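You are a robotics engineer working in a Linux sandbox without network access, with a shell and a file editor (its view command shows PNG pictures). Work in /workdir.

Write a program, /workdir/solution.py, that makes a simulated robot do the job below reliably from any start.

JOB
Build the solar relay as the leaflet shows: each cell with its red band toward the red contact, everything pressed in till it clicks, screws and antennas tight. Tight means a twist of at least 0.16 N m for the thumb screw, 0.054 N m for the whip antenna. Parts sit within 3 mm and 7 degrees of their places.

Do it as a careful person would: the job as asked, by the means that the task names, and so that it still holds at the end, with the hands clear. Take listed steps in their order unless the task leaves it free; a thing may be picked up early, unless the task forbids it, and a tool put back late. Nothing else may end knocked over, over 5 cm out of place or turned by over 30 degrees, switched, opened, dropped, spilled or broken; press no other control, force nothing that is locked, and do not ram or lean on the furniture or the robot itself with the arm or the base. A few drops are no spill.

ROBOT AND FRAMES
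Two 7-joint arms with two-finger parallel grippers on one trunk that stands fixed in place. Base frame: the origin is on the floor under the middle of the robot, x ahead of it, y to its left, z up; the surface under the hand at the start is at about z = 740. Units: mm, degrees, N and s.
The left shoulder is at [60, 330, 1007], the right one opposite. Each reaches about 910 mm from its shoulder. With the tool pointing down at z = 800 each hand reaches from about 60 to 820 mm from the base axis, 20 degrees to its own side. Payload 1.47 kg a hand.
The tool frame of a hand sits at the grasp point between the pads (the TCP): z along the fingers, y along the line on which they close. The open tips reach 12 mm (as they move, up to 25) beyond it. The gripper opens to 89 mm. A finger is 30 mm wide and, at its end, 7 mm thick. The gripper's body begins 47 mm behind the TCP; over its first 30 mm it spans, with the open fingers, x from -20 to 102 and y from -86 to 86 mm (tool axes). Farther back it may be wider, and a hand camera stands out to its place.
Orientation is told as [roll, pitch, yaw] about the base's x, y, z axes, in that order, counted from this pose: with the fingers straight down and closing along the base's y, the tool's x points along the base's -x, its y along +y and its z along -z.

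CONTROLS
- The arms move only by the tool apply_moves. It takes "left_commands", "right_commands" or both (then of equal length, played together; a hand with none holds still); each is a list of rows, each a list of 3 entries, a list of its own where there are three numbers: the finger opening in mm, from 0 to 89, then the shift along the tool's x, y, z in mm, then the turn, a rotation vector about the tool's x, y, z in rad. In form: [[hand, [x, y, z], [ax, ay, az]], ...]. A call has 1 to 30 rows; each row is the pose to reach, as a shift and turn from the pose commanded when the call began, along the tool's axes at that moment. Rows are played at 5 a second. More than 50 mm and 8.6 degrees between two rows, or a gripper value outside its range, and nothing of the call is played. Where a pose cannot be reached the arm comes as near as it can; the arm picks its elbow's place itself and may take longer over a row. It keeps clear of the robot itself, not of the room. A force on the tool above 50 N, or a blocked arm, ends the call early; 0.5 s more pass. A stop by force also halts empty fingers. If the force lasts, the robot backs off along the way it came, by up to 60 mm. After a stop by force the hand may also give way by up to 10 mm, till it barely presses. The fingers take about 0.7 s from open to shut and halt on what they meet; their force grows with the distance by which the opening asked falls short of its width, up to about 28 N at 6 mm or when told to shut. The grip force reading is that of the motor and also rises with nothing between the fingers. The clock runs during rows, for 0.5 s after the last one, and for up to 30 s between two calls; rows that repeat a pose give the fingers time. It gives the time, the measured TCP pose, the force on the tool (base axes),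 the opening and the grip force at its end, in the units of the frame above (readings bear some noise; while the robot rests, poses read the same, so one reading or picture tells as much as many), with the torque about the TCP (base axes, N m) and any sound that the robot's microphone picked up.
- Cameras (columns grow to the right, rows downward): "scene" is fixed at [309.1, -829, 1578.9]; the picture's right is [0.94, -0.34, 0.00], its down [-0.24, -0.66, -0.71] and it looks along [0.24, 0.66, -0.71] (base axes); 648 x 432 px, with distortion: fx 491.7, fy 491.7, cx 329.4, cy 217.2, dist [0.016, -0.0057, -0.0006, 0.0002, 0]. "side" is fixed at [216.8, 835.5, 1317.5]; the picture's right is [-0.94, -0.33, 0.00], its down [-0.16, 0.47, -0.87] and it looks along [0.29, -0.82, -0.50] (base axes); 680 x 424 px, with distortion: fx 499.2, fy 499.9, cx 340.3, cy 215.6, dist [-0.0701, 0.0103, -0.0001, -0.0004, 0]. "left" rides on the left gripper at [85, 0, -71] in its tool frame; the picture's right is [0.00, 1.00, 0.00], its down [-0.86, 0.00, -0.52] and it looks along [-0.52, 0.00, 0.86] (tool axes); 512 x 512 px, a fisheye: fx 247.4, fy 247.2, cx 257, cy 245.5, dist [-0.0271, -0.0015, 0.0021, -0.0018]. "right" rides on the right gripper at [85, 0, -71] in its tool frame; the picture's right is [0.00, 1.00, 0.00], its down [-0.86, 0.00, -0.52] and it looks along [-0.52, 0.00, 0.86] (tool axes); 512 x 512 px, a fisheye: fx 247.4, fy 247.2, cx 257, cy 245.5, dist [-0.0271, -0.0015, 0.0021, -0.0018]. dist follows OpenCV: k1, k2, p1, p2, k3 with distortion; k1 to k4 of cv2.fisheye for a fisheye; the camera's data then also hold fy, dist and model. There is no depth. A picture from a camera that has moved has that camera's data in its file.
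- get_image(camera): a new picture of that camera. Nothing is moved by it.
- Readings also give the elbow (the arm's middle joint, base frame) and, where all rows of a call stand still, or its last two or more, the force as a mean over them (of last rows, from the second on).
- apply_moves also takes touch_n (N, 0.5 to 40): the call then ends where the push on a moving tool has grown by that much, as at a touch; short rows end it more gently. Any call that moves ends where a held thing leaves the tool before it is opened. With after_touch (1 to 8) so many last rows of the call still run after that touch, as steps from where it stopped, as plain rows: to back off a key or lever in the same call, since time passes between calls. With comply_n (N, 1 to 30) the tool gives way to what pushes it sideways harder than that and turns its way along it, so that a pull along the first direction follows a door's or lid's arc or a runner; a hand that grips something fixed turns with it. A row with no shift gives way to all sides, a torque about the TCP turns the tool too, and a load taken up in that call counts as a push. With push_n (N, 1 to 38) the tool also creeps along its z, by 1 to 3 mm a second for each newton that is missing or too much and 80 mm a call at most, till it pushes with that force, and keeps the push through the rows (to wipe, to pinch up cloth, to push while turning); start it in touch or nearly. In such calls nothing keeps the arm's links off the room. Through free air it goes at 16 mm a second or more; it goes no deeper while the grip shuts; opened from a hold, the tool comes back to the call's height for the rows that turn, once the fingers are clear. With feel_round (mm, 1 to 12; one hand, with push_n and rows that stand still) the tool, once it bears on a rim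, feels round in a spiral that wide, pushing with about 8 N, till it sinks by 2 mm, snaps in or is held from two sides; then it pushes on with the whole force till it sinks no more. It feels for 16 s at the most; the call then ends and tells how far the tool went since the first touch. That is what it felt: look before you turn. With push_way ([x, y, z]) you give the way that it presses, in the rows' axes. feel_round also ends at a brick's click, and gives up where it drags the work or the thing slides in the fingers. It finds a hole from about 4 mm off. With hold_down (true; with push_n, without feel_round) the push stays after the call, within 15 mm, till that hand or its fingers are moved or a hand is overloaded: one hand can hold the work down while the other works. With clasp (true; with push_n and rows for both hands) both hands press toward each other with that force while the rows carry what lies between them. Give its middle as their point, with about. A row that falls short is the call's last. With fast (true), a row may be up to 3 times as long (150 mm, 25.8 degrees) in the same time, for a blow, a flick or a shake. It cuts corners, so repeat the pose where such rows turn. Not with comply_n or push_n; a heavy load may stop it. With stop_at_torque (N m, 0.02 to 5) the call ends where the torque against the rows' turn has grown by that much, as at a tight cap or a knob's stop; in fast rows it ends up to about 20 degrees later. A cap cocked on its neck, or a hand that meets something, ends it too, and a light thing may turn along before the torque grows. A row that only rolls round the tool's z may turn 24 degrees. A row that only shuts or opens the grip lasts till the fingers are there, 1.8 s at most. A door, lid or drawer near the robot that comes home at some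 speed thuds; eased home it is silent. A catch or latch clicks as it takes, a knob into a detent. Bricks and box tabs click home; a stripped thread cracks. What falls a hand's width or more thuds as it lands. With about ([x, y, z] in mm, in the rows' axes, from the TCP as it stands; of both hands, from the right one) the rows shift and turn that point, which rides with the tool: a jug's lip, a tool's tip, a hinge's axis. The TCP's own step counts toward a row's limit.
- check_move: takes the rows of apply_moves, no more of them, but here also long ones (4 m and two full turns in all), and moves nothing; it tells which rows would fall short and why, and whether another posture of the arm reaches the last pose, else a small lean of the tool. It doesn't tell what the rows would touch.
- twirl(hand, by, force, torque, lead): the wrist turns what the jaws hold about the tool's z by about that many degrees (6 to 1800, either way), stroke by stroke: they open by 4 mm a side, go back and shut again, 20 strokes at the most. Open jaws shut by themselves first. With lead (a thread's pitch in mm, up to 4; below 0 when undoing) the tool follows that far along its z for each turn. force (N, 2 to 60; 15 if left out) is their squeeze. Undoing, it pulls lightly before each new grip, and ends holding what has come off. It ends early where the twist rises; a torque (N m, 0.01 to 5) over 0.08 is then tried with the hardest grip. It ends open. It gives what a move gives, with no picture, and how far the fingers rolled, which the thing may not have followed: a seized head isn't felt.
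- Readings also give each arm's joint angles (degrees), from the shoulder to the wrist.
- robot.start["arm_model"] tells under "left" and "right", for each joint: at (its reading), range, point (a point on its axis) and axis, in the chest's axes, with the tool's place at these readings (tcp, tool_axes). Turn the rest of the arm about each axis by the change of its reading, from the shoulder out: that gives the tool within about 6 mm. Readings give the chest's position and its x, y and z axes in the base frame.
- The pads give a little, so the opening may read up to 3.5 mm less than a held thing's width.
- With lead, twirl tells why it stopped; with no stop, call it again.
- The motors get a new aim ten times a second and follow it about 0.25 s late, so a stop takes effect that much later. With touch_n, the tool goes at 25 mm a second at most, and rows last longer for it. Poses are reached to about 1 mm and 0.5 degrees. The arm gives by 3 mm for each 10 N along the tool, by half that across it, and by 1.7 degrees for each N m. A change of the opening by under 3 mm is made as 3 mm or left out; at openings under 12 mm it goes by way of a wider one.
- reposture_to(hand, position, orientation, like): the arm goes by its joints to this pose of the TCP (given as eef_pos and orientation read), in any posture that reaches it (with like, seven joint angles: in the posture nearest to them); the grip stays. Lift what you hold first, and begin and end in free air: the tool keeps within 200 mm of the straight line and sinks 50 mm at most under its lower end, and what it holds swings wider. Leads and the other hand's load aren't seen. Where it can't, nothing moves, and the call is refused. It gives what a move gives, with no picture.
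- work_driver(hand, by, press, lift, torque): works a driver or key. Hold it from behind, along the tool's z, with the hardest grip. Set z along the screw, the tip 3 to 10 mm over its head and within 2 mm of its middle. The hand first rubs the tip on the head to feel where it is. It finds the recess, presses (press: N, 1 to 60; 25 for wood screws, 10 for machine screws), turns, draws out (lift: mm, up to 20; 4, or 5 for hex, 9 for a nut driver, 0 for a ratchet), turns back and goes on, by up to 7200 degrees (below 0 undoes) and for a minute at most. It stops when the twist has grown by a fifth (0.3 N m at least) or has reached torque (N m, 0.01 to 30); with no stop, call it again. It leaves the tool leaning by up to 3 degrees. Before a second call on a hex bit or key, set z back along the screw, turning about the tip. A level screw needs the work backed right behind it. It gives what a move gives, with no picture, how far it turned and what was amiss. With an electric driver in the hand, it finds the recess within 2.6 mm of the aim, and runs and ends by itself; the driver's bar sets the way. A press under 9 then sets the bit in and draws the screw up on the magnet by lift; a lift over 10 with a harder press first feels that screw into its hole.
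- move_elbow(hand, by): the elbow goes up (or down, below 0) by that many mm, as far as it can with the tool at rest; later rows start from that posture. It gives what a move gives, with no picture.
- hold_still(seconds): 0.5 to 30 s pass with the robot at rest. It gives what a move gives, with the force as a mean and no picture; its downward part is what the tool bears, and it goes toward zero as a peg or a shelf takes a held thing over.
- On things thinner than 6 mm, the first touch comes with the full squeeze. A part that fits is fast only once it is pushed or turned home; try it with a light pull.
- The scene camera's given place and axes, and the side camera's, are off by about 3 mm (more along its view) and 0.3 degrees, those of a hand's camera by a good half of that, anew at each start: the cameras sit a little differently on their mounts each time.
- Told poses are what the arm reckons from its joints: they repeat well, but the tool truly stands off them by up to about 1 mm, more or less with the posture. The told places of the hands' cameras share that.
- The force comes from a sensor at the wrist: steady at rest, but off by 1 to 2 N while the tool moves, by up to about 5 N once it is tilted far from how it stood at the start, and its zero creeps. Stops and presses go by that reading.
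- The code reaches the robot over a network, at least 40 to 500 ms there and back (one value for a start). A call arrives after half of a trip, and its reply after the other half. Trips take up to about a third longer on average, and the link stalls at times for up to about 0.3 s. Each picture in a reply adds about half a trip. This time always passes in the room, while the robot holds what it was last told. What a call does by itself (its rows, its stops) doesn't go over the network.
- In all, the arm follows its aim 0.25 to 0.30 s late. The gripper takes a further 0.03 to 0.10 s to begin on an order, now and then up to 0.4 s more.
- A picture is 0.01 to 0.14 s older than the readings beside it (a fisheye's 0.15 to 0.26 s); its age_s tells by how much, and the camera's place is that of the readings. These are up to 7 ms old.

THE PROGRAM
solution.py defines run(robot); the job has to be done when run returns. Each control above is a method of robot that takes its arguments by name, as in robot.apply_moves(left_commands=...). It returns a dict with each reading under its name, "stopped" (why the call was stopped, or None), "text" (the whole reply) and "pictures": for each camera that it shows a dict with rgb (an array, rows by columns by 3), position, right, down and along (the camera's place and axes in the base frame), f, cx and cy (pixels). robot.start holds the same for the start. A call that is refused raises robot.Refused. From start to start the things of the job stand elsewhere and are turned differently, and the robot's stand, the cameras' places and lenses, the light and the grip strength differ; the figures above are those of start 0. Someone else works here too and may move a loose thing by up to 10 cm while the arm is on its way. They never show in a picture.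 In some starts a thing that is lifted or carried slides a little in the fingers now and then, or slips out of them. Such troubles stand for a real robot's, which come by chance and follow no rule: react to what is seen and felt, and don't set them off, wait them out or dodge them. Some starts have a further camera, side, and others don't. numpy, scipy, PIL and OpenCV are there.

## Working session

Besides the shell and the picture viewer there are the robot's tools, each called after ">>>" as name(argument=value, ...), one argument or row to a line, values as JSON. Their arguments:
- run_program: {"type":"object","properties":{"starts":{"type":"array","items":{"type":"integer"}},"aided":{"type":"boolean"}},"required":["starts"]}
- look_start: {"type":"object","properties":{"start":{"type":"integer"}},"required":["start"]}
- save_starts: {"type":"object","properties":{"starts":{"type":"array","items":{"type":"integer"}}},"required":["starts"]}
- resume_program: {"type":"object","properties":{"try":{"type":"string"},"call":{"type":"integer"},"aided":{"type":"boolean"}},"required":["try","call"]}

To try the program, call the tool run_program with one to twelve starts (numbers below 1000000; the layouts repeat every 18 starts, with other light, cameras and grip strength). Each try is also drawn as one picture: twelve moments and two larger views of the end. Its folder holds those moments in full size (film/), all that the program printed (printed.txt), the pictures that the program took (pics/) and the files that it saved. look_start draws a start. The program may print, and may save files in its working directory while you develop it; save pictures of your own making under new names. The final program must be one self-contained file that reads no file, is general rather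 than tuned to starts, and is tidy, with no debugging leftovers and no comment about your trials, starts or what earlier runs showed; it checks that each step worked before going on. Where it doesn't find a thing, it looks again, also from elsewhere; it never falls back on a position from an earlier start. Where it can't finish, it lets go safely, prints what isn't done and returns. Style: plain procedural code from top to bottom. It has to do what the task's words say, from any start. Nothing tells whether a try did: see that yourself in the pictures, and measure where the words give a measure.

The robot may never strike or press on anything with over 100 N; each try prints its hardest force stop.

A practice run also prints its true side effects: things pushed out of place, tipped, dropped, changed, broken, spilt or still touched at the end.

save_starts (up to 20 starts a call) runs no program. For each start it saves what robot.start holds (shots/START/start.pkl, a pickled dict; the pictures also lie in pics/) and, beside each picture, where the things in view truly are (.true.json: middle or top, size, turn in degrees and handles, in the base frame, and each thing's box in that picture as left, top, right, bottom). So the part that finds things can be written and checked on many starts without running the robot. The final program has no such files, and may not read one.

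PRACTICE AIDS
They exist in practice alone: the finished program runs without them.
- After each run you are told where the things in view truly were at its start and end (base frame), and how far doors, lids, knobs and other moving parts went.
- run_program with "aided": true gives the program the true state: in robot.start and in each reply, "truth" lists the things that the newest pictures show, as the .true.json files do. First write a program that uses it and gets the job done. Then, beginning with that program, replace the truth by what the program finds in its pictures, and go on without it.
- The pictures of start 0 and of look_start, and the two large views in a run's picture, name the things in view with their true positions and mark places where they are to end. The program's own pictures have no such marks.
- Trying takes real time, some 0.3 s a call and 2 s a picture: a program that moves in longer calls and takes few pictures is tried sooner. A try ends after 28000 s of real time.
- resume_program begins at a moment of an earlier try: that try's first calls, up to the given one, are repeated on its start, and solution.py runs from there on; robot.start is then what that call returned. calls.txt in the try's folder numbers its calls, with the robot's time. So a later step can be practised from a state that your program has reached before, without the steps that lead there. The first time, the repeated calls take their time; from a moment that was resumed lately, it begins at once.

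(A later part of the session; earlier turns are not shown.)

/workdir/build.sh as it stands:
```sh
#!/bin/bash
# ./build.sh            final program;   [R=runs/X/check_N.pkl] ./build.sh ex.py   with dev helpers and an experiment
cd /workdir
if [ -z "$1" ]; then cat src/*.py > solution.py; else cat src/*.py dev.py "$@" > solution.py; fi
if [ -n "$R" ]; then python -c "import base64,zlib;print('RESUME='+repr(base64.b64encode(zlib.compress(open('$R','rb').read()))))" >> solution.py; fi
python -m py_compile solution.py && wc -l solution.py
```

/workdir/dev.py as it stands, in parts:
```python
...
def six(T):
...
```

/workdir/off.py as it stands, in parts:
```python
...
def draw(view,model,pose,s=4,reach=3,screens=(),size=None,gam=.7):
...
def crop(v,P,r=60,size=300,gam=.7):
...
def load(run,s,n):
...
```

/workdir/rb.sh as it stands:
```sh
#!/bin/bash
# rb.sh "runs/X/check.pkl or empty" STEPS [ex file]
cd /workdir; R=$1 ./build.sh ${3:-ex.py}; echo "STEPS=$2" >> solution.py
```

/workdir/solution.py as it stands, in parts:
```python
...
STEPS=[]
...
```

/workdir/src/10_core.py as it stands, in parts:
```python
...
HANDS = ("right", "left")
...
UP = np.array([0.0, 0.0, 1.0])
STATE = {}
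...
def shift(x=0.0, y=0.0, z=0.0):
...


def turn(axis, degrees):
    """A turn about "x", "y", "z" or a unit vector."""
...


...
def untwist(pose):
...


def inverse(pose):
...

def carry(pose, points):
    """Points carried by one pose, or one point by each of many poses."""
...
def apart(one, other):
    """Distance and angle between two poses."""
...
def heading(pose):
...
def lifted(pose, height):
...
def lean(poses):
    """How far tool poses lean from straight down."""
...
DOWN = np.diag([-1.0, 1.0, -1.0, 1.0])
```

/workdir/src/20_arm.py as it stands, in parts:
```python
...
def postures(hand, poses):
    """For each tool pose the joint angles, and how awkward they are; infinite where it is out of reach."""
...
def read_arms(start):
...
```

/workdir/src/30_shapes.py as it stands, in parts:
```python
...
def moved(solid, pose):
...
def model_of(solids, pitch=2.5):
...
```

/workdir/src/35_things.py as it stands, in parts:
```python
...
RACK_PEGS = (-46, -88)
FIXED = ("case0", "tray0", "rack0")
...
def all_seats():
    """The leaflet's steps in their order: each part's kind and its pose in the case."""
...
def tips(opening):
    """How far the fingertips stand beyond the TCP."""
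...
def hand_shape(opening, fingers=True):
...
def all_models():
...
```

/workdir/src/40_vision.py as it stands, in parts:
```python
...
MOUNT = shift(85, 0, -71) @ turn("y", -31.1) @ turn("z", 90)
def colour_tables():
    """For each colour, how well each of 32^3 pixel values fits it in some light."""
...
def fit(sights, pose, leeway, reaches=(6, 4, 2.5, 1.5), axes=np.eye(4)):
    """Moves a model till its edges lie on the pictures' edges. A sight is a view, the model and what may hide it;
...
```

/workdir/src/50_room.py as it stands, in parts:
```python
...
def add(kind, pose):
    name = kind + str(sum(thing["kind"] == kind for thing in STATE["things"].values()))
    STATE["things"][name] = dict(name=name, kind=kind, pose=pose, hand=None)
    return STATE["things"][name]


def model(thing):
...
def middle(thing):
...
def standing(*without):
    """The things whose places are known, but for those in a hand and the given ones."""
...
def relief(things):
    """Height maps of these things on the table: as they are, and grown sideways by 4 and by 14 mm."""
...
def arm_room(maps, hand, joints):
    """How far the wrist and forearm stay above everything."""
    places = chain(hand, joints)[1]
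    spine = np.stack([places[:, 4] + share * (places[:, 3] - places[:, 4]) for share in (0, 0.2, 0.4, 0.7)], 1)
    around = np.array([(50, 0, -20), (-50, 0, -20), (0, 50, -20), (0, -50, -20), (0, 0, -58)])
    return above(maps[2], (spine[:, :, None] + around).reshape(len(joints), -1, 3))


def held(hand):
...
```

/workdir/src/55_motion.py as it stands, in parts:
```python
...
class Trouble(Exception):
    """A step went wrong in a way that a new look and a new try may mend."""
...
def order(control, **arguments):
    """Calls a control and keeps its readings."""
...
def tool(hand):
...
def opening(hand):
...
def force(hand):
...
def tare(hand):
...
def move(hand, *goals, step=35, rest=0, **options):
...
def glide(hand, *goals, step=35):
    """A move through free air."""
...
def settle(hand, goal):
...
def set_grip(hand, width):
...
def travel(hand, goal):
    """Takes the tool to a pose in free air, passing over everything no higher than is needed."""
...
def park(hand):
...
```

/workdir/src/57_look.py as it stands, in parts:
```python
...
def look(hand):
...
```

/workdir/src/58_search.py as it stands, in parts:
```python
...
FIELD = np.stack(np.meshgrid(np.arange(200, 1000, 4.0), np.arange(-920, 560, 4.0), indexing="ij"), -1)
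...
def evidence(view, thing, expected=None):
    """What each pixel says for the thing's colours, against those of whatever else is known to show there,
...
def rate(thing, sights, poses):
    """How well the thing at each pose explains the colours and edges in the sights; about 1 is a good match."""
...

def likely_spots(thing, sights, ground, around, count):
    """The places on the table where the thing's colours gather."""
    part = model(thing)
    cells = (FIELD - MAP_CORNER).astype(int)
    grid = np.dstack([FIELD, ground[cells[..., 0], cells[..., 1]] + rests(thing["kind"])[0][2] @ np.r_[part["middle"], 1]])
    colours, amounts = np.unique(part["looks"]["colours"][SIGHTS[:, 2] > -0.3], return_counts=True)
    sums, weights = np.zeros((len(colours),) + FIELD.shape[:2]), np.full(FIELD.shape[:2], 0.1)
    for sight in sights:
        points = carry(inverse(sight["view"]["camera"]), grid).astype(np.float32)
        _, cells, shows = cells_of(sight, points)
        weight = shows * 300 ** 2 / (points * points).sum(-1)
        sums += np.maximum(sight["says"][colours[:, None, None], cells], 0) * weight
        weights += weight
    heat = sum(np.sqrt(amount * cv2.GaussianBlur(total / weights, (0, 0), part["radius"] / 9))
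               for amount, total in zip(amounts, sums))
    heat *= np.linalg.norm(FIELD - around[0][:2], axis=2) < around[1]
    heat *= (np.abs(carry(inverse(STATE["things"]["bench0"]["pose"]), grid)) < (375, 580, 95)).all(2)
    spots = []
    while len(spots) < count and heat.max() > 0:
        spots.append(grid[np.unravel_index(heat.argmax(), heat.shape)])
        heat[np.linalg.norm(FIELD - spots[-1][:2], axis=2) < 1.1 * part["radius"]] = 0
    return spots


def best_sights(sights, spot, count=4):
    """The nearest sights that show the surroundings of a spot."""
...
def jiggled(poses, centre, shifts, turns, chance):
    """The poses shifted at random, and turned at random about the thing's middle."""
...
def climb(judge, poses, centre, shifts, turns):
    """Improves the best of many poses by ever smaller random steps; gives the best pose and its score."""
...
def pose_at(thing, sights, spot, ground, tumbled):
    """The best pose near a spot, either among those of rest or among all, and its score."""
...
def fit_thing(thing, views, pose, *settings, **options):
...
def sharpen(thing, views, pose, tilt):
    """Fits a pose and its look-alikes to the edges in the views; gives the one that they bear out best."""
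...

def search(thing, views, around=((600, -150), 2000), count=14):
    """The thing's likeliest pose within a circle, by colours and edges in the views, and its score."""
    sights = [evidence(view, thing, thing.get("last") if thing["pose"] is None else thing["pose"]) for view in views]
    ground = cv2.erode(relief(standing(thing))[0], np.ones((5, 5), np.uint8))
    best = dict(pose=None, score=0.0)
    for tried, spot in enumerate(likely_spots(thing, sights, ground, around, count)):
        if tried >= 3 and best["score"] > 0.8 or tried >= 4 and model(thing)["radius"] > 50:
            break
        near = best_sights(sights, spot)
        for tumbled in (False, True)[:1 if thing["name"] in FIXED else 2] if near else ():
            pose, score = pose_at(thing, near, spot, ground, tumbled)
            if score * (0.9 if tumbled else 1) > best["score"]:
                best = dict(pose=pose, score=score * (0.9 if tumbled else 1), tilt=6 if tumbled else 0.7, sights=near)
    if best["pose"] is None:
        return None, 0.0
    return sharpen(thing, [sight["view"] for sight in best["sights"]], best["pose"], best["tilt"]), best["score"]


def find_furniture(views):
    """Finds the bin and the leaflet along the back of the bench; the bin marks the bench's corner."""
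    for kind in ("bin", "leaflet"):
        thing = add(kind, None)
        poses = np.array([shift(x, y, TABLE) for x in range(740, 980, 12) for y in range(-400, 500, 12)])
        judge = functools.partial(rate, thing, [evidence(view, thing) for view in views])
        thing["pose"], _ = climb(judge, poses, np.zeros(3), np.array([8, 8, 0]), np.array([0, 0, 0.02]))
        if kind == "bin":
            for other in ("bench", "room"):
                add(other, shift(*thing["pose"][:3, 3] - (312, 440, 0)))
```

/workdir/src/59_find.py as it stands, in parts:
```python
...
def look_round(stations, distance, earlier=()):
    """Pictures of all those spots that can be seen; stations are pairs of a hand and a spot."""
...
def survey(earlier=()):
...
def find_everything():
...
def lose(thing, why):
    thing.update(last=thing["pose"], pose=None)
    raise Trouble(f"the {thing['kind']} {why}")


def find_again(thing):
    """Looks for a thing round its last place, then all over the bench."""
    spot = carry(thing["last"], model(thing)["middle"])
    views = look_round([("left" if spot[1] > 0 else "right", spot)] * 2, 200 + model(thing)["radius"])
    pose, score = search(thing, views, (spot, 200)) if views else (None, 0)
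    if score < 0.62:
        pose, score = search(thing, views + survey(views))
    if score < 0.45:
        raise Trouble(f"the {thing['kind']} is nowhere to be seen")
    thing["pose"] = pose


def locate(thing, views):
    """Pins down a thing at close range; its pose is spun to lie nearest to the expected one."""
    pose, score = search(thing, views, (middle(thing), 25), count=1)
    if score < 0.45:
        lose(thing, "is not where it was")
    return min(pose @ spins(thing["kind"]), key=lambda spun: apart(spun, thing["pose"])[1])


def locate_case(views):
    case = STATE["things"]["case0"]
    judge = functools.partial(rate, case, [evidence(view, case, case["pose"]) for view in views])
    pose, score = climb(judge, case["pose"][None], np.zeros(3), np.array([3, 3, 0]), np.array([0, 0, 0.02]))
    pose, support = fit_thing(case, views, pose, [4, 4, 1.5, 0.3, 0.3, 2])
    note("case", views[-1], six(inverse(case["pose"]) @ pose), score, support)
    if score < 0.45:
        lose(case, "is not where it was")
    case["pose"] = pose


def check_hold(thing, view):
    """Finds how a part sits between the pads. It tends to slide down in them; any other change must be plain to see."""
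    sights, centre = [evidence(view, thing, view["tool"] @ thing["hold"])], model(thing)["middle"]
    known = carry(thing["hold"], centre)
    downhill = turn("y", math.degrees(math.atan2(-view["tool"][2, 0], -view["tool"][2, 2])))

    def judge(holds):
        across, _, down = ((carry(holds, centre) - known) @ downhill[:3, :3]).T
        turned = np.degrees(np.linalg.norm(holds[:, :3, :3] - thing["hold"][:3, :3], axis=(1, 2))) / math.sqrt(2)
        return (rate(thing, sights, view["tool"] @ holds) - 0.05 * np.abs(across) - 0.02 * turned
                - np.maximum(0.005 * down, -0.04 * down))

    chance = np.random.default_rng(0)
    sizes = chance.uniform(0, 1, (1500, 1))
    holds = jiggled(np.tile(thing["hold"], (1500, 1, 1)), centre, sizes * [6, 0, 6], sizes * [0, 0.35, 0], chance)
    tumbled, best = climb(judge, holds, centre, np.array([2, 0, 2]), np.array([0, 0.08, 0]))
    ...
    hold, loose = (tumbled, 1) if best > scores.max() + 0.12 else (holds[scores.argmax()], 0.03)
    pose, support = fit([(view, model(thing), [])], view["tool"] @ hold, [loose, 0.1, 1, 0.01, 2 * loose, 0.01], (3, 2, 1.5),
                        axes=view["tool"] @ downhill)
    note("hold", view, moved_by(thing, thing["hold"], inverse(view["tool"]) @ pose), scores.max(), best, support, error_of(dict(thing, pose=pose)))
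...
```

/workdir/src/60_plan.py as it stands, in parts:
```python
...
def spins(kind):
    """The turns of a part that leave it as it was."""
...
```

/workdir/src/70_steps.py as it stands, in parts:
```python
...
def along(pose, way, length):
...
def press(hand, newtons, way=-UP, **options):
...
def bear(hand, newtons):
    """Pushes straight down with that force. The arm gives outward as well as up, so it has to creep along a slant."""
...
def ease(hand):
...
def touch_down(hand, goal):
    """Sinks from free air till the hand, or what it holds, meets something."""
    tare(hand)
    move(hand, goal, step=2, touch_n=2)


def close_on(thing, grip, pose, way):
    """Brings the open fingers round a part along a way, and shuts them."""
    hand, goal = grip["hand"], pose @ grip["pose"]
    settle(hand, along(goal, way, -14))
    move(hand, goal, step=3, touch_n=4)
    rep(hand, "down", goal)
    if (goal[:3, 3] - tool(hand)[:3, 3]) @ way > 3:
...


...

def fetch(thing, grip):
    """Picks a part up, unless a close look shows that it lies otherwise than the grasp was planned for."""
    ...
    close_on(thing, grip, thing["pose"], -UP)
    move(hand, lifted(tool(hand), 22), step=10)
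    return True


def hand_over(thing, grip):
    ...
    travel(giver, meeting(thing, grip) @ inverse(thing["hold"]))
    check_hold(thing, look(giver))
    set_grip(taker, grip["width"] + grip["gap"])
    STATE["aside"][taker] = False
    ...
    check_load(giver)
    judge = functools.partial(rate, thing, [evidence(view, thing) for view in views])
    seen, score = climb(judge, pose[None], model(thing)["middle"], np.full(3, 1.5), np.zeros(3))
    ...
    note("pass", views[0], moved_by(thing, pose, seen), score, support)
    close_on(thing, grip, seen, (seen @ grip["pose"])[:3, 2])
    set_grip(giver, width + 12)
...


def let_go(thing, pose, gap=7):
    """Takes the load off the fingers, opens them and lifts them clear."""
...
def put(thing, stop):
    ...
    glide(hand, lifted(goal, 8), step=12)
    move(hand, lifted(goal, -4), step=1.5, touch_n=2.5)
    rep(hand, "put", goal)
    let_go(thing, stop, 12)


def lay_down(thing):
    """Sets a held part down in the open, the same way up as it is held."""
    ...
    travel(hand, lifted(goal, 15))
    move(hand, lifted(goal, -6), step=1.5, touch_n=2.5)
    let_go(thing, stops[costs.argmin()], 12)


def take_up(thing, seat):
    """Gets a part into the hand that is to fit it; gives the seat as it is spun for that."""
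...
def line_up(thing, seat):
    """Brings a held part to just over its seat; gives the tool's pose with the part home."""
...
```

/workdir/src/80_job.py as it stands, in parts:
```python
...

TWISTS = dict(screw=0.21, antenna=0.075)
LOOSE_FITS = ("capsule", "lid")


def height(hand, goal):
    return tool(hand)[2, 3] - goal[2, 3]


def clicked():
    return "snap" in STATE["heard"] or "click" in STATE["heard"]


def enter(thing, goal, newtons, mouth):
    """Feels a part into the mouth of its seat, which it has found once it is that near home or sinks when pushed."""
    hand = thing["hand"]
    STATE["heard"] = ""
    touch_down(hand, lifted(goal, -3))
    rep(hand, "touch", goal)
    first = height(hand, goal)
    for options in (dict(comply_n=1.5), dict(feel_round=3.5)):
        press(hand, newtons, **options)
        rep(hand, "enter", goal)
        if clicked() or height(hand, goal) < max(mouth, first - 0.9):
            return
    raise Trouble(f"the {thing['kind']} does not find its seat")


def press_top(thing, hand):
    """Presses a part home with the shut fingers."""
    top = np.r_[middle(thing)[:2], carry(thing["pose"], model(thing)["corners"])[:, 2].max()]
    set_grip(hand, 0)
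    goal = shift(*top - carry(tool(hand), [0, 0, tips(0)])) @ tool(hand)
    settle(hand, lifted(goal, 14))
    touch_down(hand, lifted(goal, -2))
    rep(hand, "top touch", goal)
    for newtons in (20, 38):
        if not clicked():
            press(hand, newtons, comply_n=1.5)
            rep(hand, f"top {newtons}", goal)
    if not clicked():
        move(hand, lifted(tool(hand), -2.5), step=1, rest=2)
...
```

View /workdir/x.png

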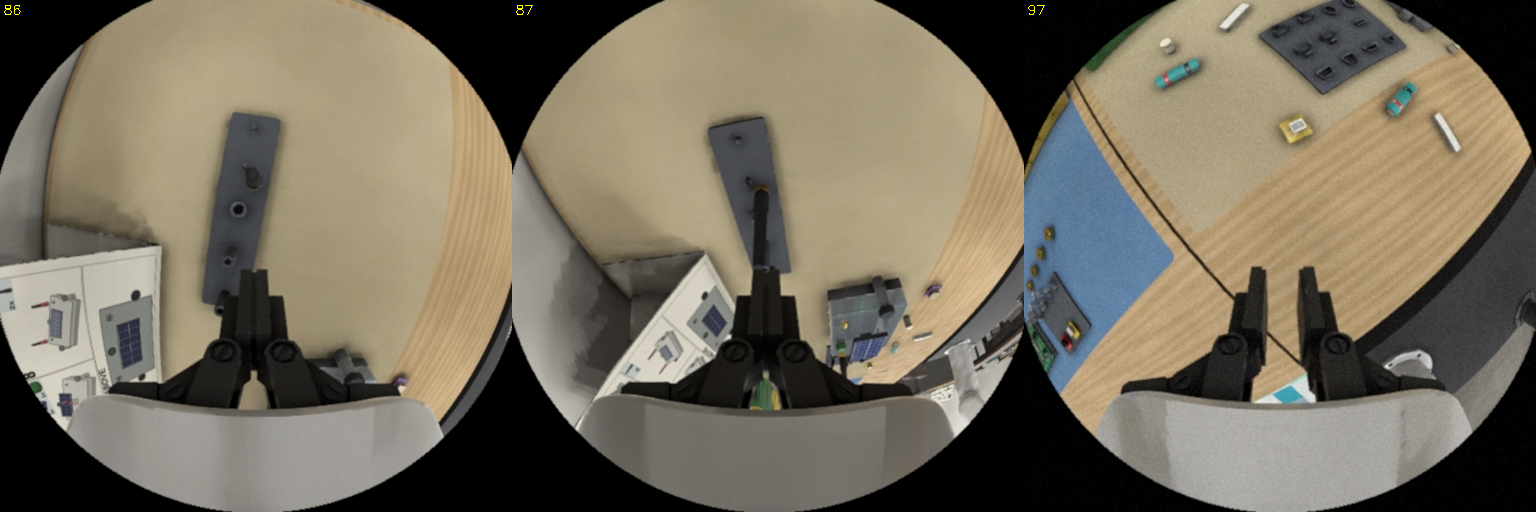

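```bash
cd /workdir && export OMP_NUM_THREADS=1 OPENBLAS_NUM_THREADS=1; cat > t10.py <<'EOF'
exec(open('off.py').read())
vs=[load(18,5,k) for k in (86,87)]
th=STATE['things']['antenna1']; spot=carry(th['last'],model(th)['middle'])
t=time.process_time(); P,s=search(th,vs,(spot,200)); print(s,time.process_time()-t); rack=STATE['things']['rack0']['pose']
print(six(inverse(rack)@P))
ims=[crop(v,carry(rack,[0,-70,30]),60,380) for v in vs]+[draw(v,model(th),P,size=380) for v in vs]
sights=[evidence(v,th,th['last']) for v in vs]
for y in RACK_PEGS:
  for z in (5.5,12): print(y,z,rate(th,sights,(rack@shift(0,y,z))[None]))
cv2.imwrite('x.png',np.hstack(ims)[:,:,::-1])
EOF
python t10.py
```

```text
0.48424378776217764 6.700196518
[-11.5 -32.4   7.6  -0.4   0.2 103.4]
-46 5.5 [-0.34879137]
-46 12 [-0.39622307]
-88 5.5 [-0.35611124]
-88 12 [-0.42852998]
```

View /workdir/x.png

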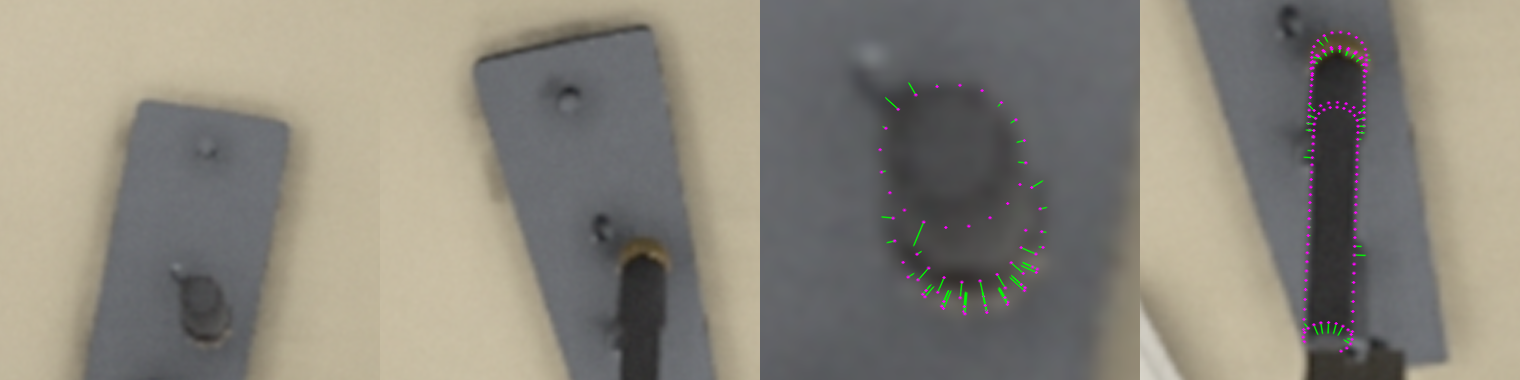

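```bash
cd /workdir && export OMP_NUM_THREADS=1 OPENBLAS_NUM_THREADS=1; cat > t10.py <<'EOF'
exec(open('off.py').read())
vs=[load(18,5,k) for k in range(86,98)]
th=STATE['things']['antenna1']
t=time.process_time(); P,s=search(th,vs); print(s,time.process_time()-t); rack=STATE['things']['rack0']['pose']
print(six(P),six(inverse(rack)@P),six(inverse(STATE['things']['case0']['pose'])@P))
sights=best_sights([evidence(v,th) for v in vs],carry(P,[0,0,47]))
ims=[draw(s['view'],model(th),P,size=300) for s in sights]
cv2.imwrite('x.png',np.hstack(ims)[:,:,::-1])
EOF
python t10.py
```

```text
0.87123831889518 5.248967038999998
[935.6 452.7 747.1  67.2 -74.2 -72.9] [216.9 880.7   5.2  67.2 -74.4 -72.5] [-6.085e+02  3.883e+02  3.000e-01  9.020e+01 -6.900e+00 -6.400e+00]
```

View /workdir/x.png

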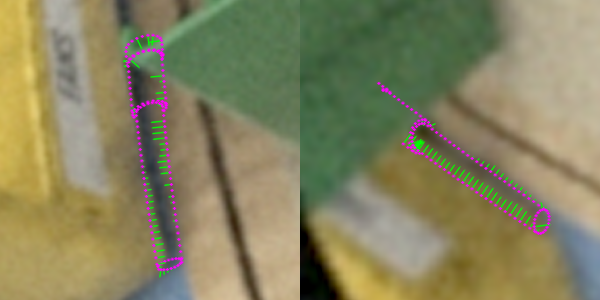

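```bash
cd /workdir && cp -r src src_bak1 && python - <<'EOF'
import re
def sub(p,a,b,count=1):
    s=open(p).read(); assert a in s,(p,a); open(p,'w').write(s.replace(a,b) if count==0 else s.replace(a,b,count))
def cut(p,a,b,new):
    s=open(p).read(); i=s.index(a); j=s.index(b,i) if b else len(s); open(p,'w').write(s[:i]+new+s[j:])
# strip dev calls
for p in ('src/59_find.py','src/70_steps.py'):
    s=open(p).read(); s=''.join(l for l in s.splitlines(True) if not re.match(r'\s+(note|rep|note_plan)\(',l)); open(p,'w').write(s)
sub('src/50_room.py','.reshape(len(joints), -1, 3))','.reshape(len(joints), 20, 3))')
sub('src/58_search.py','''    heat *= np.linalg.norm(FIELD - around[0][:2], axis=2) < around[1]
''','''    remote = np.linalg.norm(FIELD - around[0][:2], axis=2) / around[1]
    heat *= (remote < 1) * (1 - 0.4 * remote)
''')
cut('src/58_search.py','def search(','def find_furniture','''def twin_places(thing):
    """The middles of the other things of this kind, loose or built in."""
    places = [middle(other) for other in standing(thing) if other["kind"] == thing["kind"]]
    for case in standing(thing):
        places += [carry(case["pose"] @ seat, model(thing)["middle"]) for kind, seat in case["parts"] if kind == thing["kind"]]
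    return np.reshape(places, (-1, 3))


def search(thing, views, around=((600, -150), 3000), count=14):
    """The thing's likeliest pose within a circle, by colours and edges in the views, and its score."""
    sights = [evidence(view, thing, thing.get("last") if thing["pose"] is None else thing["pose"]) for view in views]
    ground = cv2.erode(relief(standing(thing))[0], np.ones((5, 5), np.uint8))
    best = dict(pose=None, worth=0.0)
    for tried, spot in enumerate(likely_spots(thing, sights, ground, around, count)):
        if tried >= 3 and best["worth"] > 0.8 or tried >= 4 and model(thing)["radius"] > 50:
            break
        near = best_sights(sights, spot)
        for tumbled in (False, True)[:1 if thing["name"] in FIXED else 2] if near else ():
            pose, score = pose_at(thing, near, spot, ground, tumbled)
            worth = score * (0.9 if tumbled else 1) * (1 - 0.4 * math.dist(spot[:2], around[0][:2]) / max(around[1], 500))
            twins = np.linalg.norm(twin_places(thing) - carry(pose, model(thing)["middle"]), axis=1)
            if worth > best["worth"] and (twins > 9).all():
                best = dict(pose=pose, worth=worth, score=score, tilt=6 if tumbled else 0.7, sights=near)
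    if best["pose"] is None:
        return None, 0.0
    return sharpen(thing, [sight["view"] for sight in best["sights"]], best["pose"], best["tilt"]), best["score"]


''')
sub('src/50_room.py','pose=pose, hand=None)','pose=pose, hand=None, parts=[])')
cut('src/59_find.py','def find_again(','def locate(','''def look_closely(thing, pose, earlier=()):
    spot = carry(pose, model(thing)["middle"])
    hand = "left" if spot[1] > 0 else "right"
    return look_round([(hand, spot)] * 2, 170 + model(thing)["radius"], earlier)


def find_again(thing):
    """Looks for a thing round its last place, then all over the bench. A doubtful find gets a closer look."""
    spot, views = carry(thing["last"], model(thing)["middle"]), look_closely(thing, thing["last"])
    for attempt, reach in enumerate((200, 800, 800, 1400, 1400)):
        if attempt % 2:
            views += survey(views)
        pose, score = search(thing, views, (spot, reach))
        if score > 0.3 and (attempt or score < 0.7):
            close = look_closely(thing, pose, views)
            pose, score = search(thing, close, (carry(pose, model(thing)["middle"]), 30), count=2)
            views += close
        if score > 0.45:
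            thing["pose"] = pose
            return
    raise Trouble(f"the {thing['name']} is nowhere to be seen")


''')
sub('src/59_find.py','''raise Trouble(f"the {thing['kind']} {why}")''','''raise Trouble(f"the {thing['name']} {why}")''')
sub('src/59_find.py','''    pose, support = fit_thing(case, views, pose, [4, 4, 1.5, 0.3, 0.3, 2])
    if score < 0.45:
        lose(case, "is not where it was")
    case["pose"] = pose
''','''    if score < 0.45:
        lose(case, "is not where it was")
    case["pose"] = fit_thing(case, views, pose, [4, 4, 1.5, 0.3, 0.3, 2])[0]
''')
sub('src/59_find.py','''    pose, support = fit([(view, model(thing), [])], view["tool"] @ hold, [loose, 0.1, 1, 0.01, 2 * loose, 0.01], (3, 2, 1.5),
                        axes=view["tool"] @ downhill)''','''    pose, _ = fit([(view, model(thing), [])], view["tool"] @ hold, [loose, 0.1, 1, 0.01, 2 * loose, 0.01], (3, 2, 1.5),
                  axes=view["tool"] @ downhill)''')
# steps
sub('src/70_steps.py','''    settle(hand, along(goal, way, -14))
''','''    settle(hand, along(goal, way, -14))
    tare(hand)
''')
sub('src/70_steps.py','''    move(hand, lifted(tool(hand), 22), step=10)
    return True
''','''    lift_out(hand, 22)
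    return True
''')
sub('src/70_steps.py','''def fetch(''','''def lift_out(hand, rise):
    """Lifts the hand. If what it holds is fast to something heavy, that is set down again and let go."""
    start, thing = tool(hand), held(hand)
    move(hand, lifted(start, rise), step=8)
    if thing is not None and force(hand)[2] < -2.4:
        move(hand, lifted(start, 1), step=4)
        let_go(thing, start @ thing["hold"])
        lose(thing, "is stuck")


def fetch(''')
sub('src/70_steps.py','''    check_hold(thing, look(giver))
    set_grip(taker''','''    set_grip(taker''')
cut('src/70_steps.py','    judge = functools.partial(rate, thing, [evidence(view, thing) for view in views])','    close_on(thing, grip, seen','''    seen = locate_held(thing, views)
''')
s=open('src/59_find.py').read()
s+='''

def locate_held(thing, views):
    """Pins down a part in one hand from the other hand's views."""
    giver, centre = tool(thing["hand"]), model(thing)["middle"]
    sights, known = [evidence(view, thing, giver @ thing["hold"]) for view in views], carry(thing["hold"], centre)

    def judge(holds):
        turned = np.degrees(np.linalg.norm(holds[:, :3, :3] - thing["hold"][:3, :3], axis=(1, 2))) / math.sqrt(2)
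        return (rate(thing, sights, giver @ holds) - 0.012 * turned
                - np.linalg.norm((carry(holds, centre) - known) * [0.01, 0.02, 0.01], axis=1))

    chance = np.random.default_rng(0)
    sizes = chance.uniform(0, 1, (1000, 1))
    holds = jiggled(np.tile(thing["hold"], (1000, 1, 1)), centre, sizes * [6, 2, 6], sizes * [0, 0.3, 0], chance)
    hold, _ = climb(judge, holds, centre, np.array([2, 1, 2]), np.array([0, 0.06, 0]))
    hiding = [(hand_shape(opening(thing["hand"])), giver)]
    return fit([(view, model(thing), hiding) for view in views], giver @ hold, [2, 2, 2, 2, 2, 2], (3, 2, 1.5))[0]
'''
open('src/59_find.py','w').write(s)
sub('src/70_steps.py','''    move(hand, lifted(goal, -4), step=1.5, touch_n=2.5)
''','''    touch_down(hand, lifted(goal, -4))
''')
sub('src/70_steps.py','''    move(hand, lifted(goal, -6), step=1.5, touch_n=2.5)
''','''    touch_down(hand, lifted(goal, -6))
''')
sub('src/70_steps.py','''    """Sinks from free air till the hand, or what it holds, meets something."""
    tare(hand)
''','''    """Sinks from free air till the hand, or what it holds, meets something."""
    tare(hand)
''')
cut('src/80_job.py','TWISTS =',None,'''TWISTS = dict(screw=0.21, antenna=0.075)
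LOOSE_FITS = ("capsule", "lid")
MOUTHS = dict(cell=15, capsule=6, keeper=5, lid=2.8, screw=20, panel=7, vent=4, antenna=4)


def height(hand, goal):
    return tool(hand)[2, 3] - goal[2, 3]


def clicked():
    return "snap" in STATE["heard"] or "click" in STATE["heard"]


def enter(thing, goal):
    """Feels a part into the mouth of its seat. It is in once it is nearer to home than the rim would let it be;
    a plug that meets its spring at the rim is in once it sinks under a push."""
    hand, newtons = thing["hand"], 5 if thing["kind"] in TWISTS else 12
    STATE["heard"] = ""
    touch_down(hand, lifted(goal, -3))
    mouth = MOUTHS.get(thing["kind"], height(hand, goal) - 1.2)

    def inside():
        return clicked() or height(hand, goal) < mouth

    if not inside():
        bear(hand, newtons)
    if not inside():
        press(hand, newtons, comply_n=1.5)
    if not inside():
        press(hand, newtons, feel_round=3.5)
    return inside()


def insert(thing, seat):
    """Starts a held part in its seat; gives the tool's pose with the part home."""
    hand = thing["hand"]
    for _ in range(2):
        goal = line_up(thing, seat)
        if enter(thing, goal):
            return goal
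        ease(hand)
        lift_out(hand, 15)
    raise Trouble(f"the {thing['name']} does not find its seat")


def press_top(thing, hand):
    """Presses a part home with the shut fingers."""
    top = np.r_[middle(thing)[:2], carry(thing["pose"], model(thing)["corners"])[:, 2].max()]
    set_grip(hand, 0)
    goal = shift(*top - carry(tool(hand), [0, 0, tips(0)])) @ tool(hand)
    settle(hand, lifted(goal, 16))
    touch_down(hand, lifted(goal, -2))
    for newtons in (12, 24, 34, 44):
        if not clicked() and height(hand, goal) > -2:
            bear(hand, newtons)
    left = height(hand, goal)
    ease(hand)
    glide(hand, lifted(goal, 30), step=12)
    if not clicked() and abs(left) > 1.2:
        lose(thing, "does not go home")


def push_in(thing, seat, goal):
    hand, case, loose = thing["hand"], STATE["things"]["case0"], thing["kind"] in LOOSE_FITS
    for newtons in (8,) if loose else (20, 28, 36, 43):
        if not clicked() and height(hand, goal) > -4:
            bear(hand, newtons)
    ease(hand)
    case["pose"] = shift(*(tool(hand) - goal)[:2, 3]) @ case["pose"]
    let_go(thing, case["pose"] @ seat)
    if not loose and not clicked():
        press_top(thing, hand)


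def grip_along(thing, pose):
    """Takes a new grip on a part that stands in its thread, so that the wrist turns about the part's axis."""
    hand = thing["hand"]
    if thing["kind"] == "antenna":
        nose = heading(tool(hand) @ DOWN) - heading(pose)
        grip = pose @ turn("z", nose) @ shift(z=66) @ DOWN @ shift(z=-tips(9.5))
        thing.update(hand=None, pose=pose)
        if apart(tool(hand), grip)[1] > 1.5 or math.dist(tool(hand)[:2, 3], grip[:2, 3]) > 1.5:
            set_grip(hand, 16)
            settle(hand, grip)
        return
    let_go(thing, pose)
    grips = np.array([pose @ turn("z", yaw) @ shift(z=41) @ DOWN @ shift(z=-tips(23)) for yaw in range(0, 360, 15)])
    joints, costs = postures(hand, grips)
    grip = grips[np.argmin(costs + np.abs(joints[:, 6]) / 100)]
    set_grip(hand, 33)
    travel(hand, lifted(grip, 22))
    settle(hand, grip)


def screw_in(thing, seat, goal):
    hand, case = thing["hand"], STATE["things"]["case0"]
    press(hand, 4, comply_n=1.5)
    ease(hand)
    case["pose"] = shift(*(tool(hand) - goal)[:2, 3]) @ case["pose"]
    grip_along(thing, lifted(case["pose"] @ seat, min(height(hand, goal), 3)))
    thing["pose"] = case["pose"] @ seat
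    for _ in range(5):
        stop = order("twirl", hand=hand, by=1800, force=15, torque=TWISTS[thing["kind"]], lead=0.8)["stopped"]
        if stop:
            break
    STATE["grip"][hand] = opening(hand)
    glide(hand, lifted(tool(hand), 50), step=12)
    if "torque asked" not in str(stop):
        lose(thing, "does not get tight")


def confirm(thing, hand):
    """Looks whether a part has stayed at its seat."""
    poses = np.array([shift(*step) @ thing["pose"] for step in itertools.product(np.arange(-3, 3.1), repeat=3)])
    if rate(thing, [evidence(look(hand), thing, thing["pose"])], poses).max() < 0.4:
        lose(thing, "has not stayed at its seat")


def build_in(thing, seat):
    """Makes a part that is home one thing with the case."""
    case, solids = STATE["things"]["case0"], model(STATE["things"]["case0"])["solids"]
    if thing["kind"] == "lid":
        solids = [solid for solid in solids if (np.abs(solid["top"][:, :2]).max(0) > (94, 59)).any()]
    case.update(kind="case with " + thing["name"], parts=case["parts"] + [(thing["kind"], seat)])
    STATE["models"][case["kind"]] = model_of(solids + [moved(solid, seat) for solid in model(thing)["solids"]])
    del STATE["things"][thing["name"]]


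def recover():
    """Takes the hands up out of the work, and has them set down what they hold."""
    for hand in HANDS:
        if not STATE["aside"][hand]:
            lift_out(hand, 30)
    if STATE["things"]["case0"]["pose"] is None:
        find_again(STATE["things"]["case0"])
    for hand in HANDS:
        thing = held(hand)
        if thing is not None:
            lay_down(thing)
            thing.update(last=thing["pose"], pose=None)


def fit_part(kind, seat):
    """Fits one part of a kind; tells whether that worked within some tries."""
    for attempt in range(7):
        try:
            if attempt:
                recover()
            thing = next(thing for thing in STATE["things"].values() if thing["kind"] == kind)
            turned = take_up(thing, seat)
            hand, goal = thing["hand"], insert(thing, turned)
            (screw_in if kind in TWISTS else push_in)(thing, turned, goal)
            confirm(thing, hand)
            build_in(thing, seat)
            return True
        except Trouble as trouble:
            print("Trouble:", trouble)
    return False


# ---------------------------------------------------------------- the job

def begin(robot):
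    STATE.update(robot=robot, now=dict(robot.start), heard="", things={}, grip=dict.fromkeys(HANDS, 89.0),
                 aside=dict.fromkeys(HANDS, False), tare=dict.fromkeys(HANDS, np.zeros(3)),
                 mounts=dict.fromkeys(HANDS, MOUNT), casts=dict.fromkeys(HANDS, np.ones(3, np.float32)),
                 tables=colour_tables(), models=all_models())
    read_arms(robot.start)


def withdraw():
    """Leaves the hands empty and clear of the work."""
    for _ in range(3):
        try:
            recover()
            for hand in HANDS:
                if not STATE["aside"][hand]:
                    park(hand)
            return
        except Trouble as trouble:
            print("Trouble:", trouble)


def run(robot):
    begin(robot)
    to_do = all_seats()
    try:
        find_everything()
        while to_do and fit_part(*to_do[0]):
            print("Fitted:", to_do.pop(0)[0])
    except Trouble as trouble:
        print("Trouble:", trouble)
    withdraw()
    print("Not done: " + ", ".join(kind for kind, _ in to_do) if to_do else "The relay is built.")
''')
EOF
cat > dev.py <<'EOF'


import pickle, time
RESUME=None
KIND={'relay case':'case','drying capsule':'capsule','relay lid':'lid','radio module':'radio','position module':'position','charger module':'charger','sensor module':'sensor','lithium cell':'cell','fuse':'fuse','cell keeper':'keeper','thumb screw':'screw','vent cap':'vent','solar panel':'panel','whip antenna':'antenna'}
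def truthpose(t):
    k=KIND[t['name']]; m=STATE['models'][k]; R=turn('z',t['yaw'])
    if k=='cell': R=R@turn('x',-90)
    elif t['tilt']>60: R=R@(turn('x',90) if k=='fuse' else turn('y',-90))
    return shift(*t['centre'])@R@shift(*-m['middle'])
def six(T):
    s=untwist(T); return np.r_[s[:3],np.degrees(s[3:])].round(1)
def moved_by(thing,a,b):
    c=shift(*carry(a,model(thing)['middle'])); return six(inverse(c)@b@inverse(a)@c)
def error_of(th):
    if th['name']=='case0': th=dict(th,kind='case')
    c=[t for t in STATE['now'].get('truth') or [] if KIND.get(t['name'])==th['kind']]
    if not c or th['pose'] is None: return ''
    t=min(c,key=lambda t:np.linalg.norm(middle(th)-t['centre'])); P=truthpose(t)
    return f"ERR {short(middle(th)-t['centre'])} {min(apart(th['pose']@s,P)[1] for s in spins(th['kind'])):.0f} tilt {t['tilt']}"
def short(x): return ' '.join(f'{v:.1f}'.replace('-0.0','0.0').removesuffix('.0') for v in x).join('[]') if isinstance(x,(np.ndarray,list)) else f'{x:.2f}' if isinstance(x,float) else str(x)
def note(tag,*a): print('  ',tag,f"#{STATE.get('n')}",*map(short,a))
def odd(r):
    return [l for l in r['text'].split('\n') if not l.startswith(('left_','right_','chest','time','taken','stops so far')) and 'joints allow' not in l]
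def wrap(f):
    old=globals()[f.__name__[1:]]; globals()['old'+f.__name__]=old; globals()[f.__name__[1:]]=lambda *a,**k: f(old,*a,**k)
@wrap
def _order(old,control,**a):
    try: r=old(control,**a)
    except Trouble:
        print('     REFUSED',control,{k:short(v) for k,v in a.items() if 'commands' not in k},'from',*[short(STATE['now'][h+k]) for h in HANDS if h==a.get('hand',h) for k in ('_eef_pos','_orientation','_joint angles')]); raise
    STATE['calls']=STATE.get('calls',0)+1
    ls=[l for l in odd(r) if 'changed by as much as was asked' not in l]
    if ls: print('     >>',control,*[l.replace('; the commanded pose is now the measured one','').replace("the commanded pose now lies on the row's line, as far along as the tool got",'').replace('(the readings are from after the stop)','') for l in ls])
    if control=='twirl': rep(a['hand'],'twirled')
    return r
@wrap
def _look(old,hand):
    v=old(hand); n=STATE['n']=STATE.get('n',0)+1
    d={k:x for k,x in v.items() if k not in ('hand','image')}; d['cast']=STATE['casts'][hand]; d['things']=STATE['things']; d['truth']=STATE['now'].get('truth'); d['tag']=STATE.get('tag'); d['built']=STATE.get('built'); d['now']={k:x for k,x in STATE['now'].items() if k.startswith(HANDS)}; d['extra']={k:STATE[k] for k in ('mounts','arms','aside','grip')}
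    v['n']=n; pickle.dump(d,open(f'view{n:03d}.pkl','wb')); return v
@wrap
def _build_in(old,thing,seat):
    STATE['built']=STATE.get('built',[])+[(dict(thing),seat)]; old(thing,seat); STATE['goal']=None
def rep(h,tag='',ref=None):
    ref=STATE.get('goal') if ref is None else ref
    r=STATE['now']; print('  ',tag,short(r[h+'_eef_pos'] if ref is None else tool(h)[:3,3]-ref[:3,3]),'F',short(force(h)),'open',r[h+'_opening'],'t',r['time'])
@wrap
def _press(old,hand,n,way=-UP,**o): old(hand,n,way,**o); rep(hand,f'press {n:.0f} '+' '.join(o))
@wrap
def _touch_down(old,hand,goal): old(hand,goal); rep(hand,'touch',STATE.get('goal') if STATE.get('goal') is not None else goal)
@wrap
def _plan_carry(old,th,goal):
    STATE['goal']=None; p=old(th,goal); g=p['first']; STATE['tag']=th['name']
    print(th['name'],g['hand'],f"cost {p['cost']:.1f} lean {lean(th['pose']@g['spin']@g['pose']):.0f} w {g['width']} at {short(middle(th))}",'ROUGH' if g.get('rough') else 'STOP' if 'stop' in p else 'PASS' if p['second'] else '','t',STATE['now']['time'],'call',STATE.get('calls'),f'cpu {time.process_time():.0f}'); return p
@wrap
def _search(old,th,views,*a,**k):
    P,s=old(th,views,*a,**k)
    if P is None: note('search',th['name'],'nothing')
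    else: note('search',th['name'],s,moved_by(th,th['pose'],min(P@spins(th['kind']),key=lambda q:apart(q,th['pose'])[1])) if th['pose'] is not None else carry(P,model(th)['middle']),'up',P[2,:3],error_of(dict(th,pose=P)))
    return P,s
@wrap
def _close_on(old,th,grip,pose,way):
    try: old(th,grip,pose,way)
    finally: rep(grip['hand'],'shut',pose@grip['pose'])
@wrap
def _check_hold(old,th,view):
    a=th['hold']; old(th,view); note('hold',moved_by(th,a,th['hold']),error_of(dict(th,pose=view['tool']@th['hold'])))
@wrap
def _locate_held(old,th,views):
    P=old(th,views); note('pass',moved_by(th,th['hold'],inverse(tool(th['hand']))@P),error_of(dict(th,pose=P))); return P
@wrap
def _locate_case(old,views):
    c=STATE['things']['case0']; a=c['pose']; old(views); note('case',six(inverse(a)@c['pose']),error_of(c))
@wrap
def _line_up(old,th,seat):
    goal=old(th,seat); STATE.update(goal=goal,turned=seat); rep(th['hand'],f'over lean {lean(goal):.0f}'); checkpoint(th['name']+'_over'); return goal
@wrap
def _confirm(old,th,hand):
    try: old(th,hand)
    finally: note('seen',error_of(th))
@wrap
def _fit_part(old,kind,seat):
    checkpoint(f"step{len(STATE.get('built',[]))}"); return old(kind,seat)
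def checkpoint(tag):
    d={k:v for k,v in STATE.items() if k not in ('robot','now','models','tables')}; d['now']={k:v for k,v in STATE['now'].items() if k not in('pictures',)}
    pickle.dump(d,open(f'check_{STATE.get("calls",0):04d}_{tag}.pkl','wb'))
def rebuild(built):
    for th in STATE['things'].values(): th['parts']=[]
    case=STATE['things']['case0']; case['kind']='case'
    for th,seat in built or []:
        if 'case with '+th['name'] in STATE['models']: case['kind']='case with '+th['name']; case['parts']=case['parts']+[(th['kind'],seat)]
        else: STATE['things'][th['name']]=th; old_build_in(th,seat)
def restore(robot):
    import base64,zlib
    begin(robot); STATE.update(pickle.loads(zlib.decompress(base64.b64decode(RESUME)))); STATE['heard']=''; STATE['now']={**STATE['now'],**robot.start}
    rebuild(STATE.get('built'))
EOF
cat > ex.py <<'EOF'
def run(robot):
    if RESUME: restore(robot)
    else: begin(robot); find_everything()
    seats=all_seats()
    for number in [n for n in STEPS or range(18) if n>=STATE.get('number',0)]:
        STATE['number']=number
        if not fit_part(*seats[number]): print('FAILED',seats[number][0]); break
    else: print('ALL DONE')
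    withdraw(); print('END t',STATE['now']['time'],'cpu',time.process_time())
    print('\n'*3000)
EOF
sed -i 's/    begin(robot); STATE.update(pickle/    STATE.update(robot=robot,tare=dict.fromkeys(HANDS,np.zeros(3)),tables=colour_tables(),models=all_models()); STATE.update(pickle/' dev.py
./rb.sh "" "[]"; python -m pyflakes src/*.py 2>/dev/null | head -0; cat src/*.py > /tmp/all.py; python -m pyflakes /tmp/all.py 2>&1 | head; export OMP_NUM_THREADS=1; cat > t10.py <<'EOF'
exec(open('off.py').read())
vs=[load(18,5,k) for k in range(86,98)]
th=STATE['things']['antenna1']; spot=carry(th['last'],model(th)['middle'])
search(th,vs,(spot,800))
for r,s,n in ((18,5,16),(18,1,22),(15,9,36)):
    vs=[load(r,s,k) for k in (n+1,n)][::-1]; th=next(t for t in STATE['things'].values() if t['hand']); locate_held(th,vs)
EOF
python t10.py
```

```text
2176 solution.py
python3.13: No module named pyflakes
   search #None antenna1 0.55 [159.4 -372.5 746] up [0 1 0] 
   pass #None [2.6 -0.1 -4.3 0 5 0] ERR [0.2 0.3 -0.2] 40 tilt 45
   pass #None [0.8 -0.6 -0.7 0 0.1 -0.1] ERR [-0.5 -0.5 0.8] 45 tilt 45
   pass #None [3.7 0.9 -0.5 0.3 -2.1 0.2] ERR [-0.5 -1.3 0.6] 37 tilt 35
```

```bash
cd /workdir && cat > ed.py <<'EOF'
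def sub(p,a,b,count=1):
    p=P(p); s=open(p).read(); assert a in s,(p,a); open(p,'w').write(s.replace(a,b) if count==0 else s.replace(a,b,count))
def cut(p,a,b,new):
    p=P(p); s=open(p).read(); i=s.index(a); j=s.index(b,i+1) if b else len(s); open(p,'w').write(s[:i]+new+s[j:])
def P(p):
    import glob
    return glob.glob(f'/workdir/src/{p}_*.py')[0] if isinstance(p,int) else p
EOF
python - <<'EOF'
from ed import *
cut(59,'def check_hold(',None,'''def turned_by(poses, pose):
    return np.degrees(np.linalg.norm(poses[:, :3, :3] - pose[:3, :3], axis=(1, 2))) / math.sqrt(2)


def slipped(judge, thing, shifts, pitch):
    """The best hold among those that a part may slip to between the pads, and its score."""
    chance, centre = np.random.default_rng(0), model(thing)["middle"]
    sizes = chance.uniform(0, 1, (1200, 1))
    holds = jiggled(np.tile(thing["hold"], (1200, 1, 1)), centre, sizes * shifts, sizes * [0, pitch, 0], chance)
    return climb(judge, holds, centre, np.divide(shifts, 3), np.array([0, pitch / 4, 0]))


def check_hold(thing, view):
    """Finds how a part sits between the pads. It tends to slide down in them; any other change must be plain to see."""
    sights, centre = [evidence(view, thing, view["tool"] @ thing["hold"])], model(thing)["middle"]
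    downhill = turn("y", math.degrees(math.atan2(-view["tool"][2, 0], -view["tool"][2, 2])))

    def judge(holds):
        across, _, down = ((carry(holds, centre) - carry(thing["hold"], centre)) @ downhill[:3, :3]).T
        return (rate(thing, sights, view["tool"] @ holds) - 0.05 * np.abs(across) - 0.02 * turned_by(holds, thing["hold"])
                - np.maximum(0.005 * down, -0.04 * down))

    tumbled, best = slipped(judge, thing, (6, 0, 6), 0.35)
    holds = np.array([shift(*(length * downhill[:3, 2])) @ thing["hold"] for length in np.arange(-2, 14, 0.5)])
    scores = judge(holds)
    hold, loose = (tumbled, 1) if best > scores.max() + 0.12 else (holds[scores.argmax()], 0.03)
    pose, _ = fit([(view, model(thing), [])], view["tool"] @ hold, [loose, 0.1, 1, 0.01, 2 * loose, 0.01], (3, 2, 1.5),
                  axes=view["tool"] @ downhill)
    thing["hold"], view["loads"] = inverse(view["tool"]) @ pose, [(thing, pose)]


def locate_held(thing, views):
    """Pins down a part in one hand from the other hand's views."""
    giver, centre = tool(thing["hand"]), model(thing)["middle"]
    sights = [evidence(view, thing, giver @ thing["hold"]) for view in views]

    def judge(holds):
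        steps = carry(holds, centre) - carry(thing["hold"], centre)
        return (rate(thing, sights, giver @ holds) - 0.01 * turned_by(holds, thing["hold"])
                - np.linalg.norm(steps * [0.01, 0.02, 0.01], axis=1))

    (hold, score), (tumbled, best) = (slipped(judge, thing, (6, 2, 6), pitch) for pitch in (0, 0.35))
    hold, pitch = (tumbled, 2) if best > score + 0.08 else (hold, 0.4)
    hiding = [(hand_shape(opening(thing["hand"])), giver)]
    return fit([(view, model(thing), hiding) for view in views], giver @ hold, [2, 2, 2, 0.4, pitch, 0.4], (3, 2, 1.5),
               axes=giver)[0]
''')
sub(58,'''    heat *= (np.abs(carry(inverse(STATE["things"]["bench0"]["pose"]), grid)) < (375, 580, 95)).all(2)
''','''    heat *= on_bench(grid)
''')
sub(58,'''def likely_spots(''','''def on_bench(points):
    return (np.abs(carry(inverse(STATE["things"]["bench0"]["pose"]), points)) < (375, 580, 110)).all(-1)


def likely_spots(''')
sub(58,'''            twins = np.linalg.norm(twin_places(thing) - carry(pose, model(thing)["middle"]), axis=1)
            if worth > best["worth"] and (twins > 9).all():''','''            place = carry(pose, model(thing)["middle"])
            if worth > best["worth"] and on_bench(place) and (np.linalg.norm(twin_places(thing) - place, axis=1) > 9).all():''')
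EOF
export OMP_NUM_THREADS=1; python t10.py; ./rb.sh "" "[]"
```

```text
   search #None antenna1 0.37 [880.4 -386.9 747.9] up [0 1 0] 
   pass #None [3.9 -0.7 -4.3 0 0 0] ERR [0.8 -0.6 0.7] 45 tilt 45
   pass #None [0.5 -0.6 -0.9 0 0 0] ERR [-0.5 -0.9 0.7] 46 tilt 45
   pass #None [3.1 0.9 -0.6 0 0 0] ERR [-0.5 -0.8 0.3] 35 tilt 35
2186 solution.py
```

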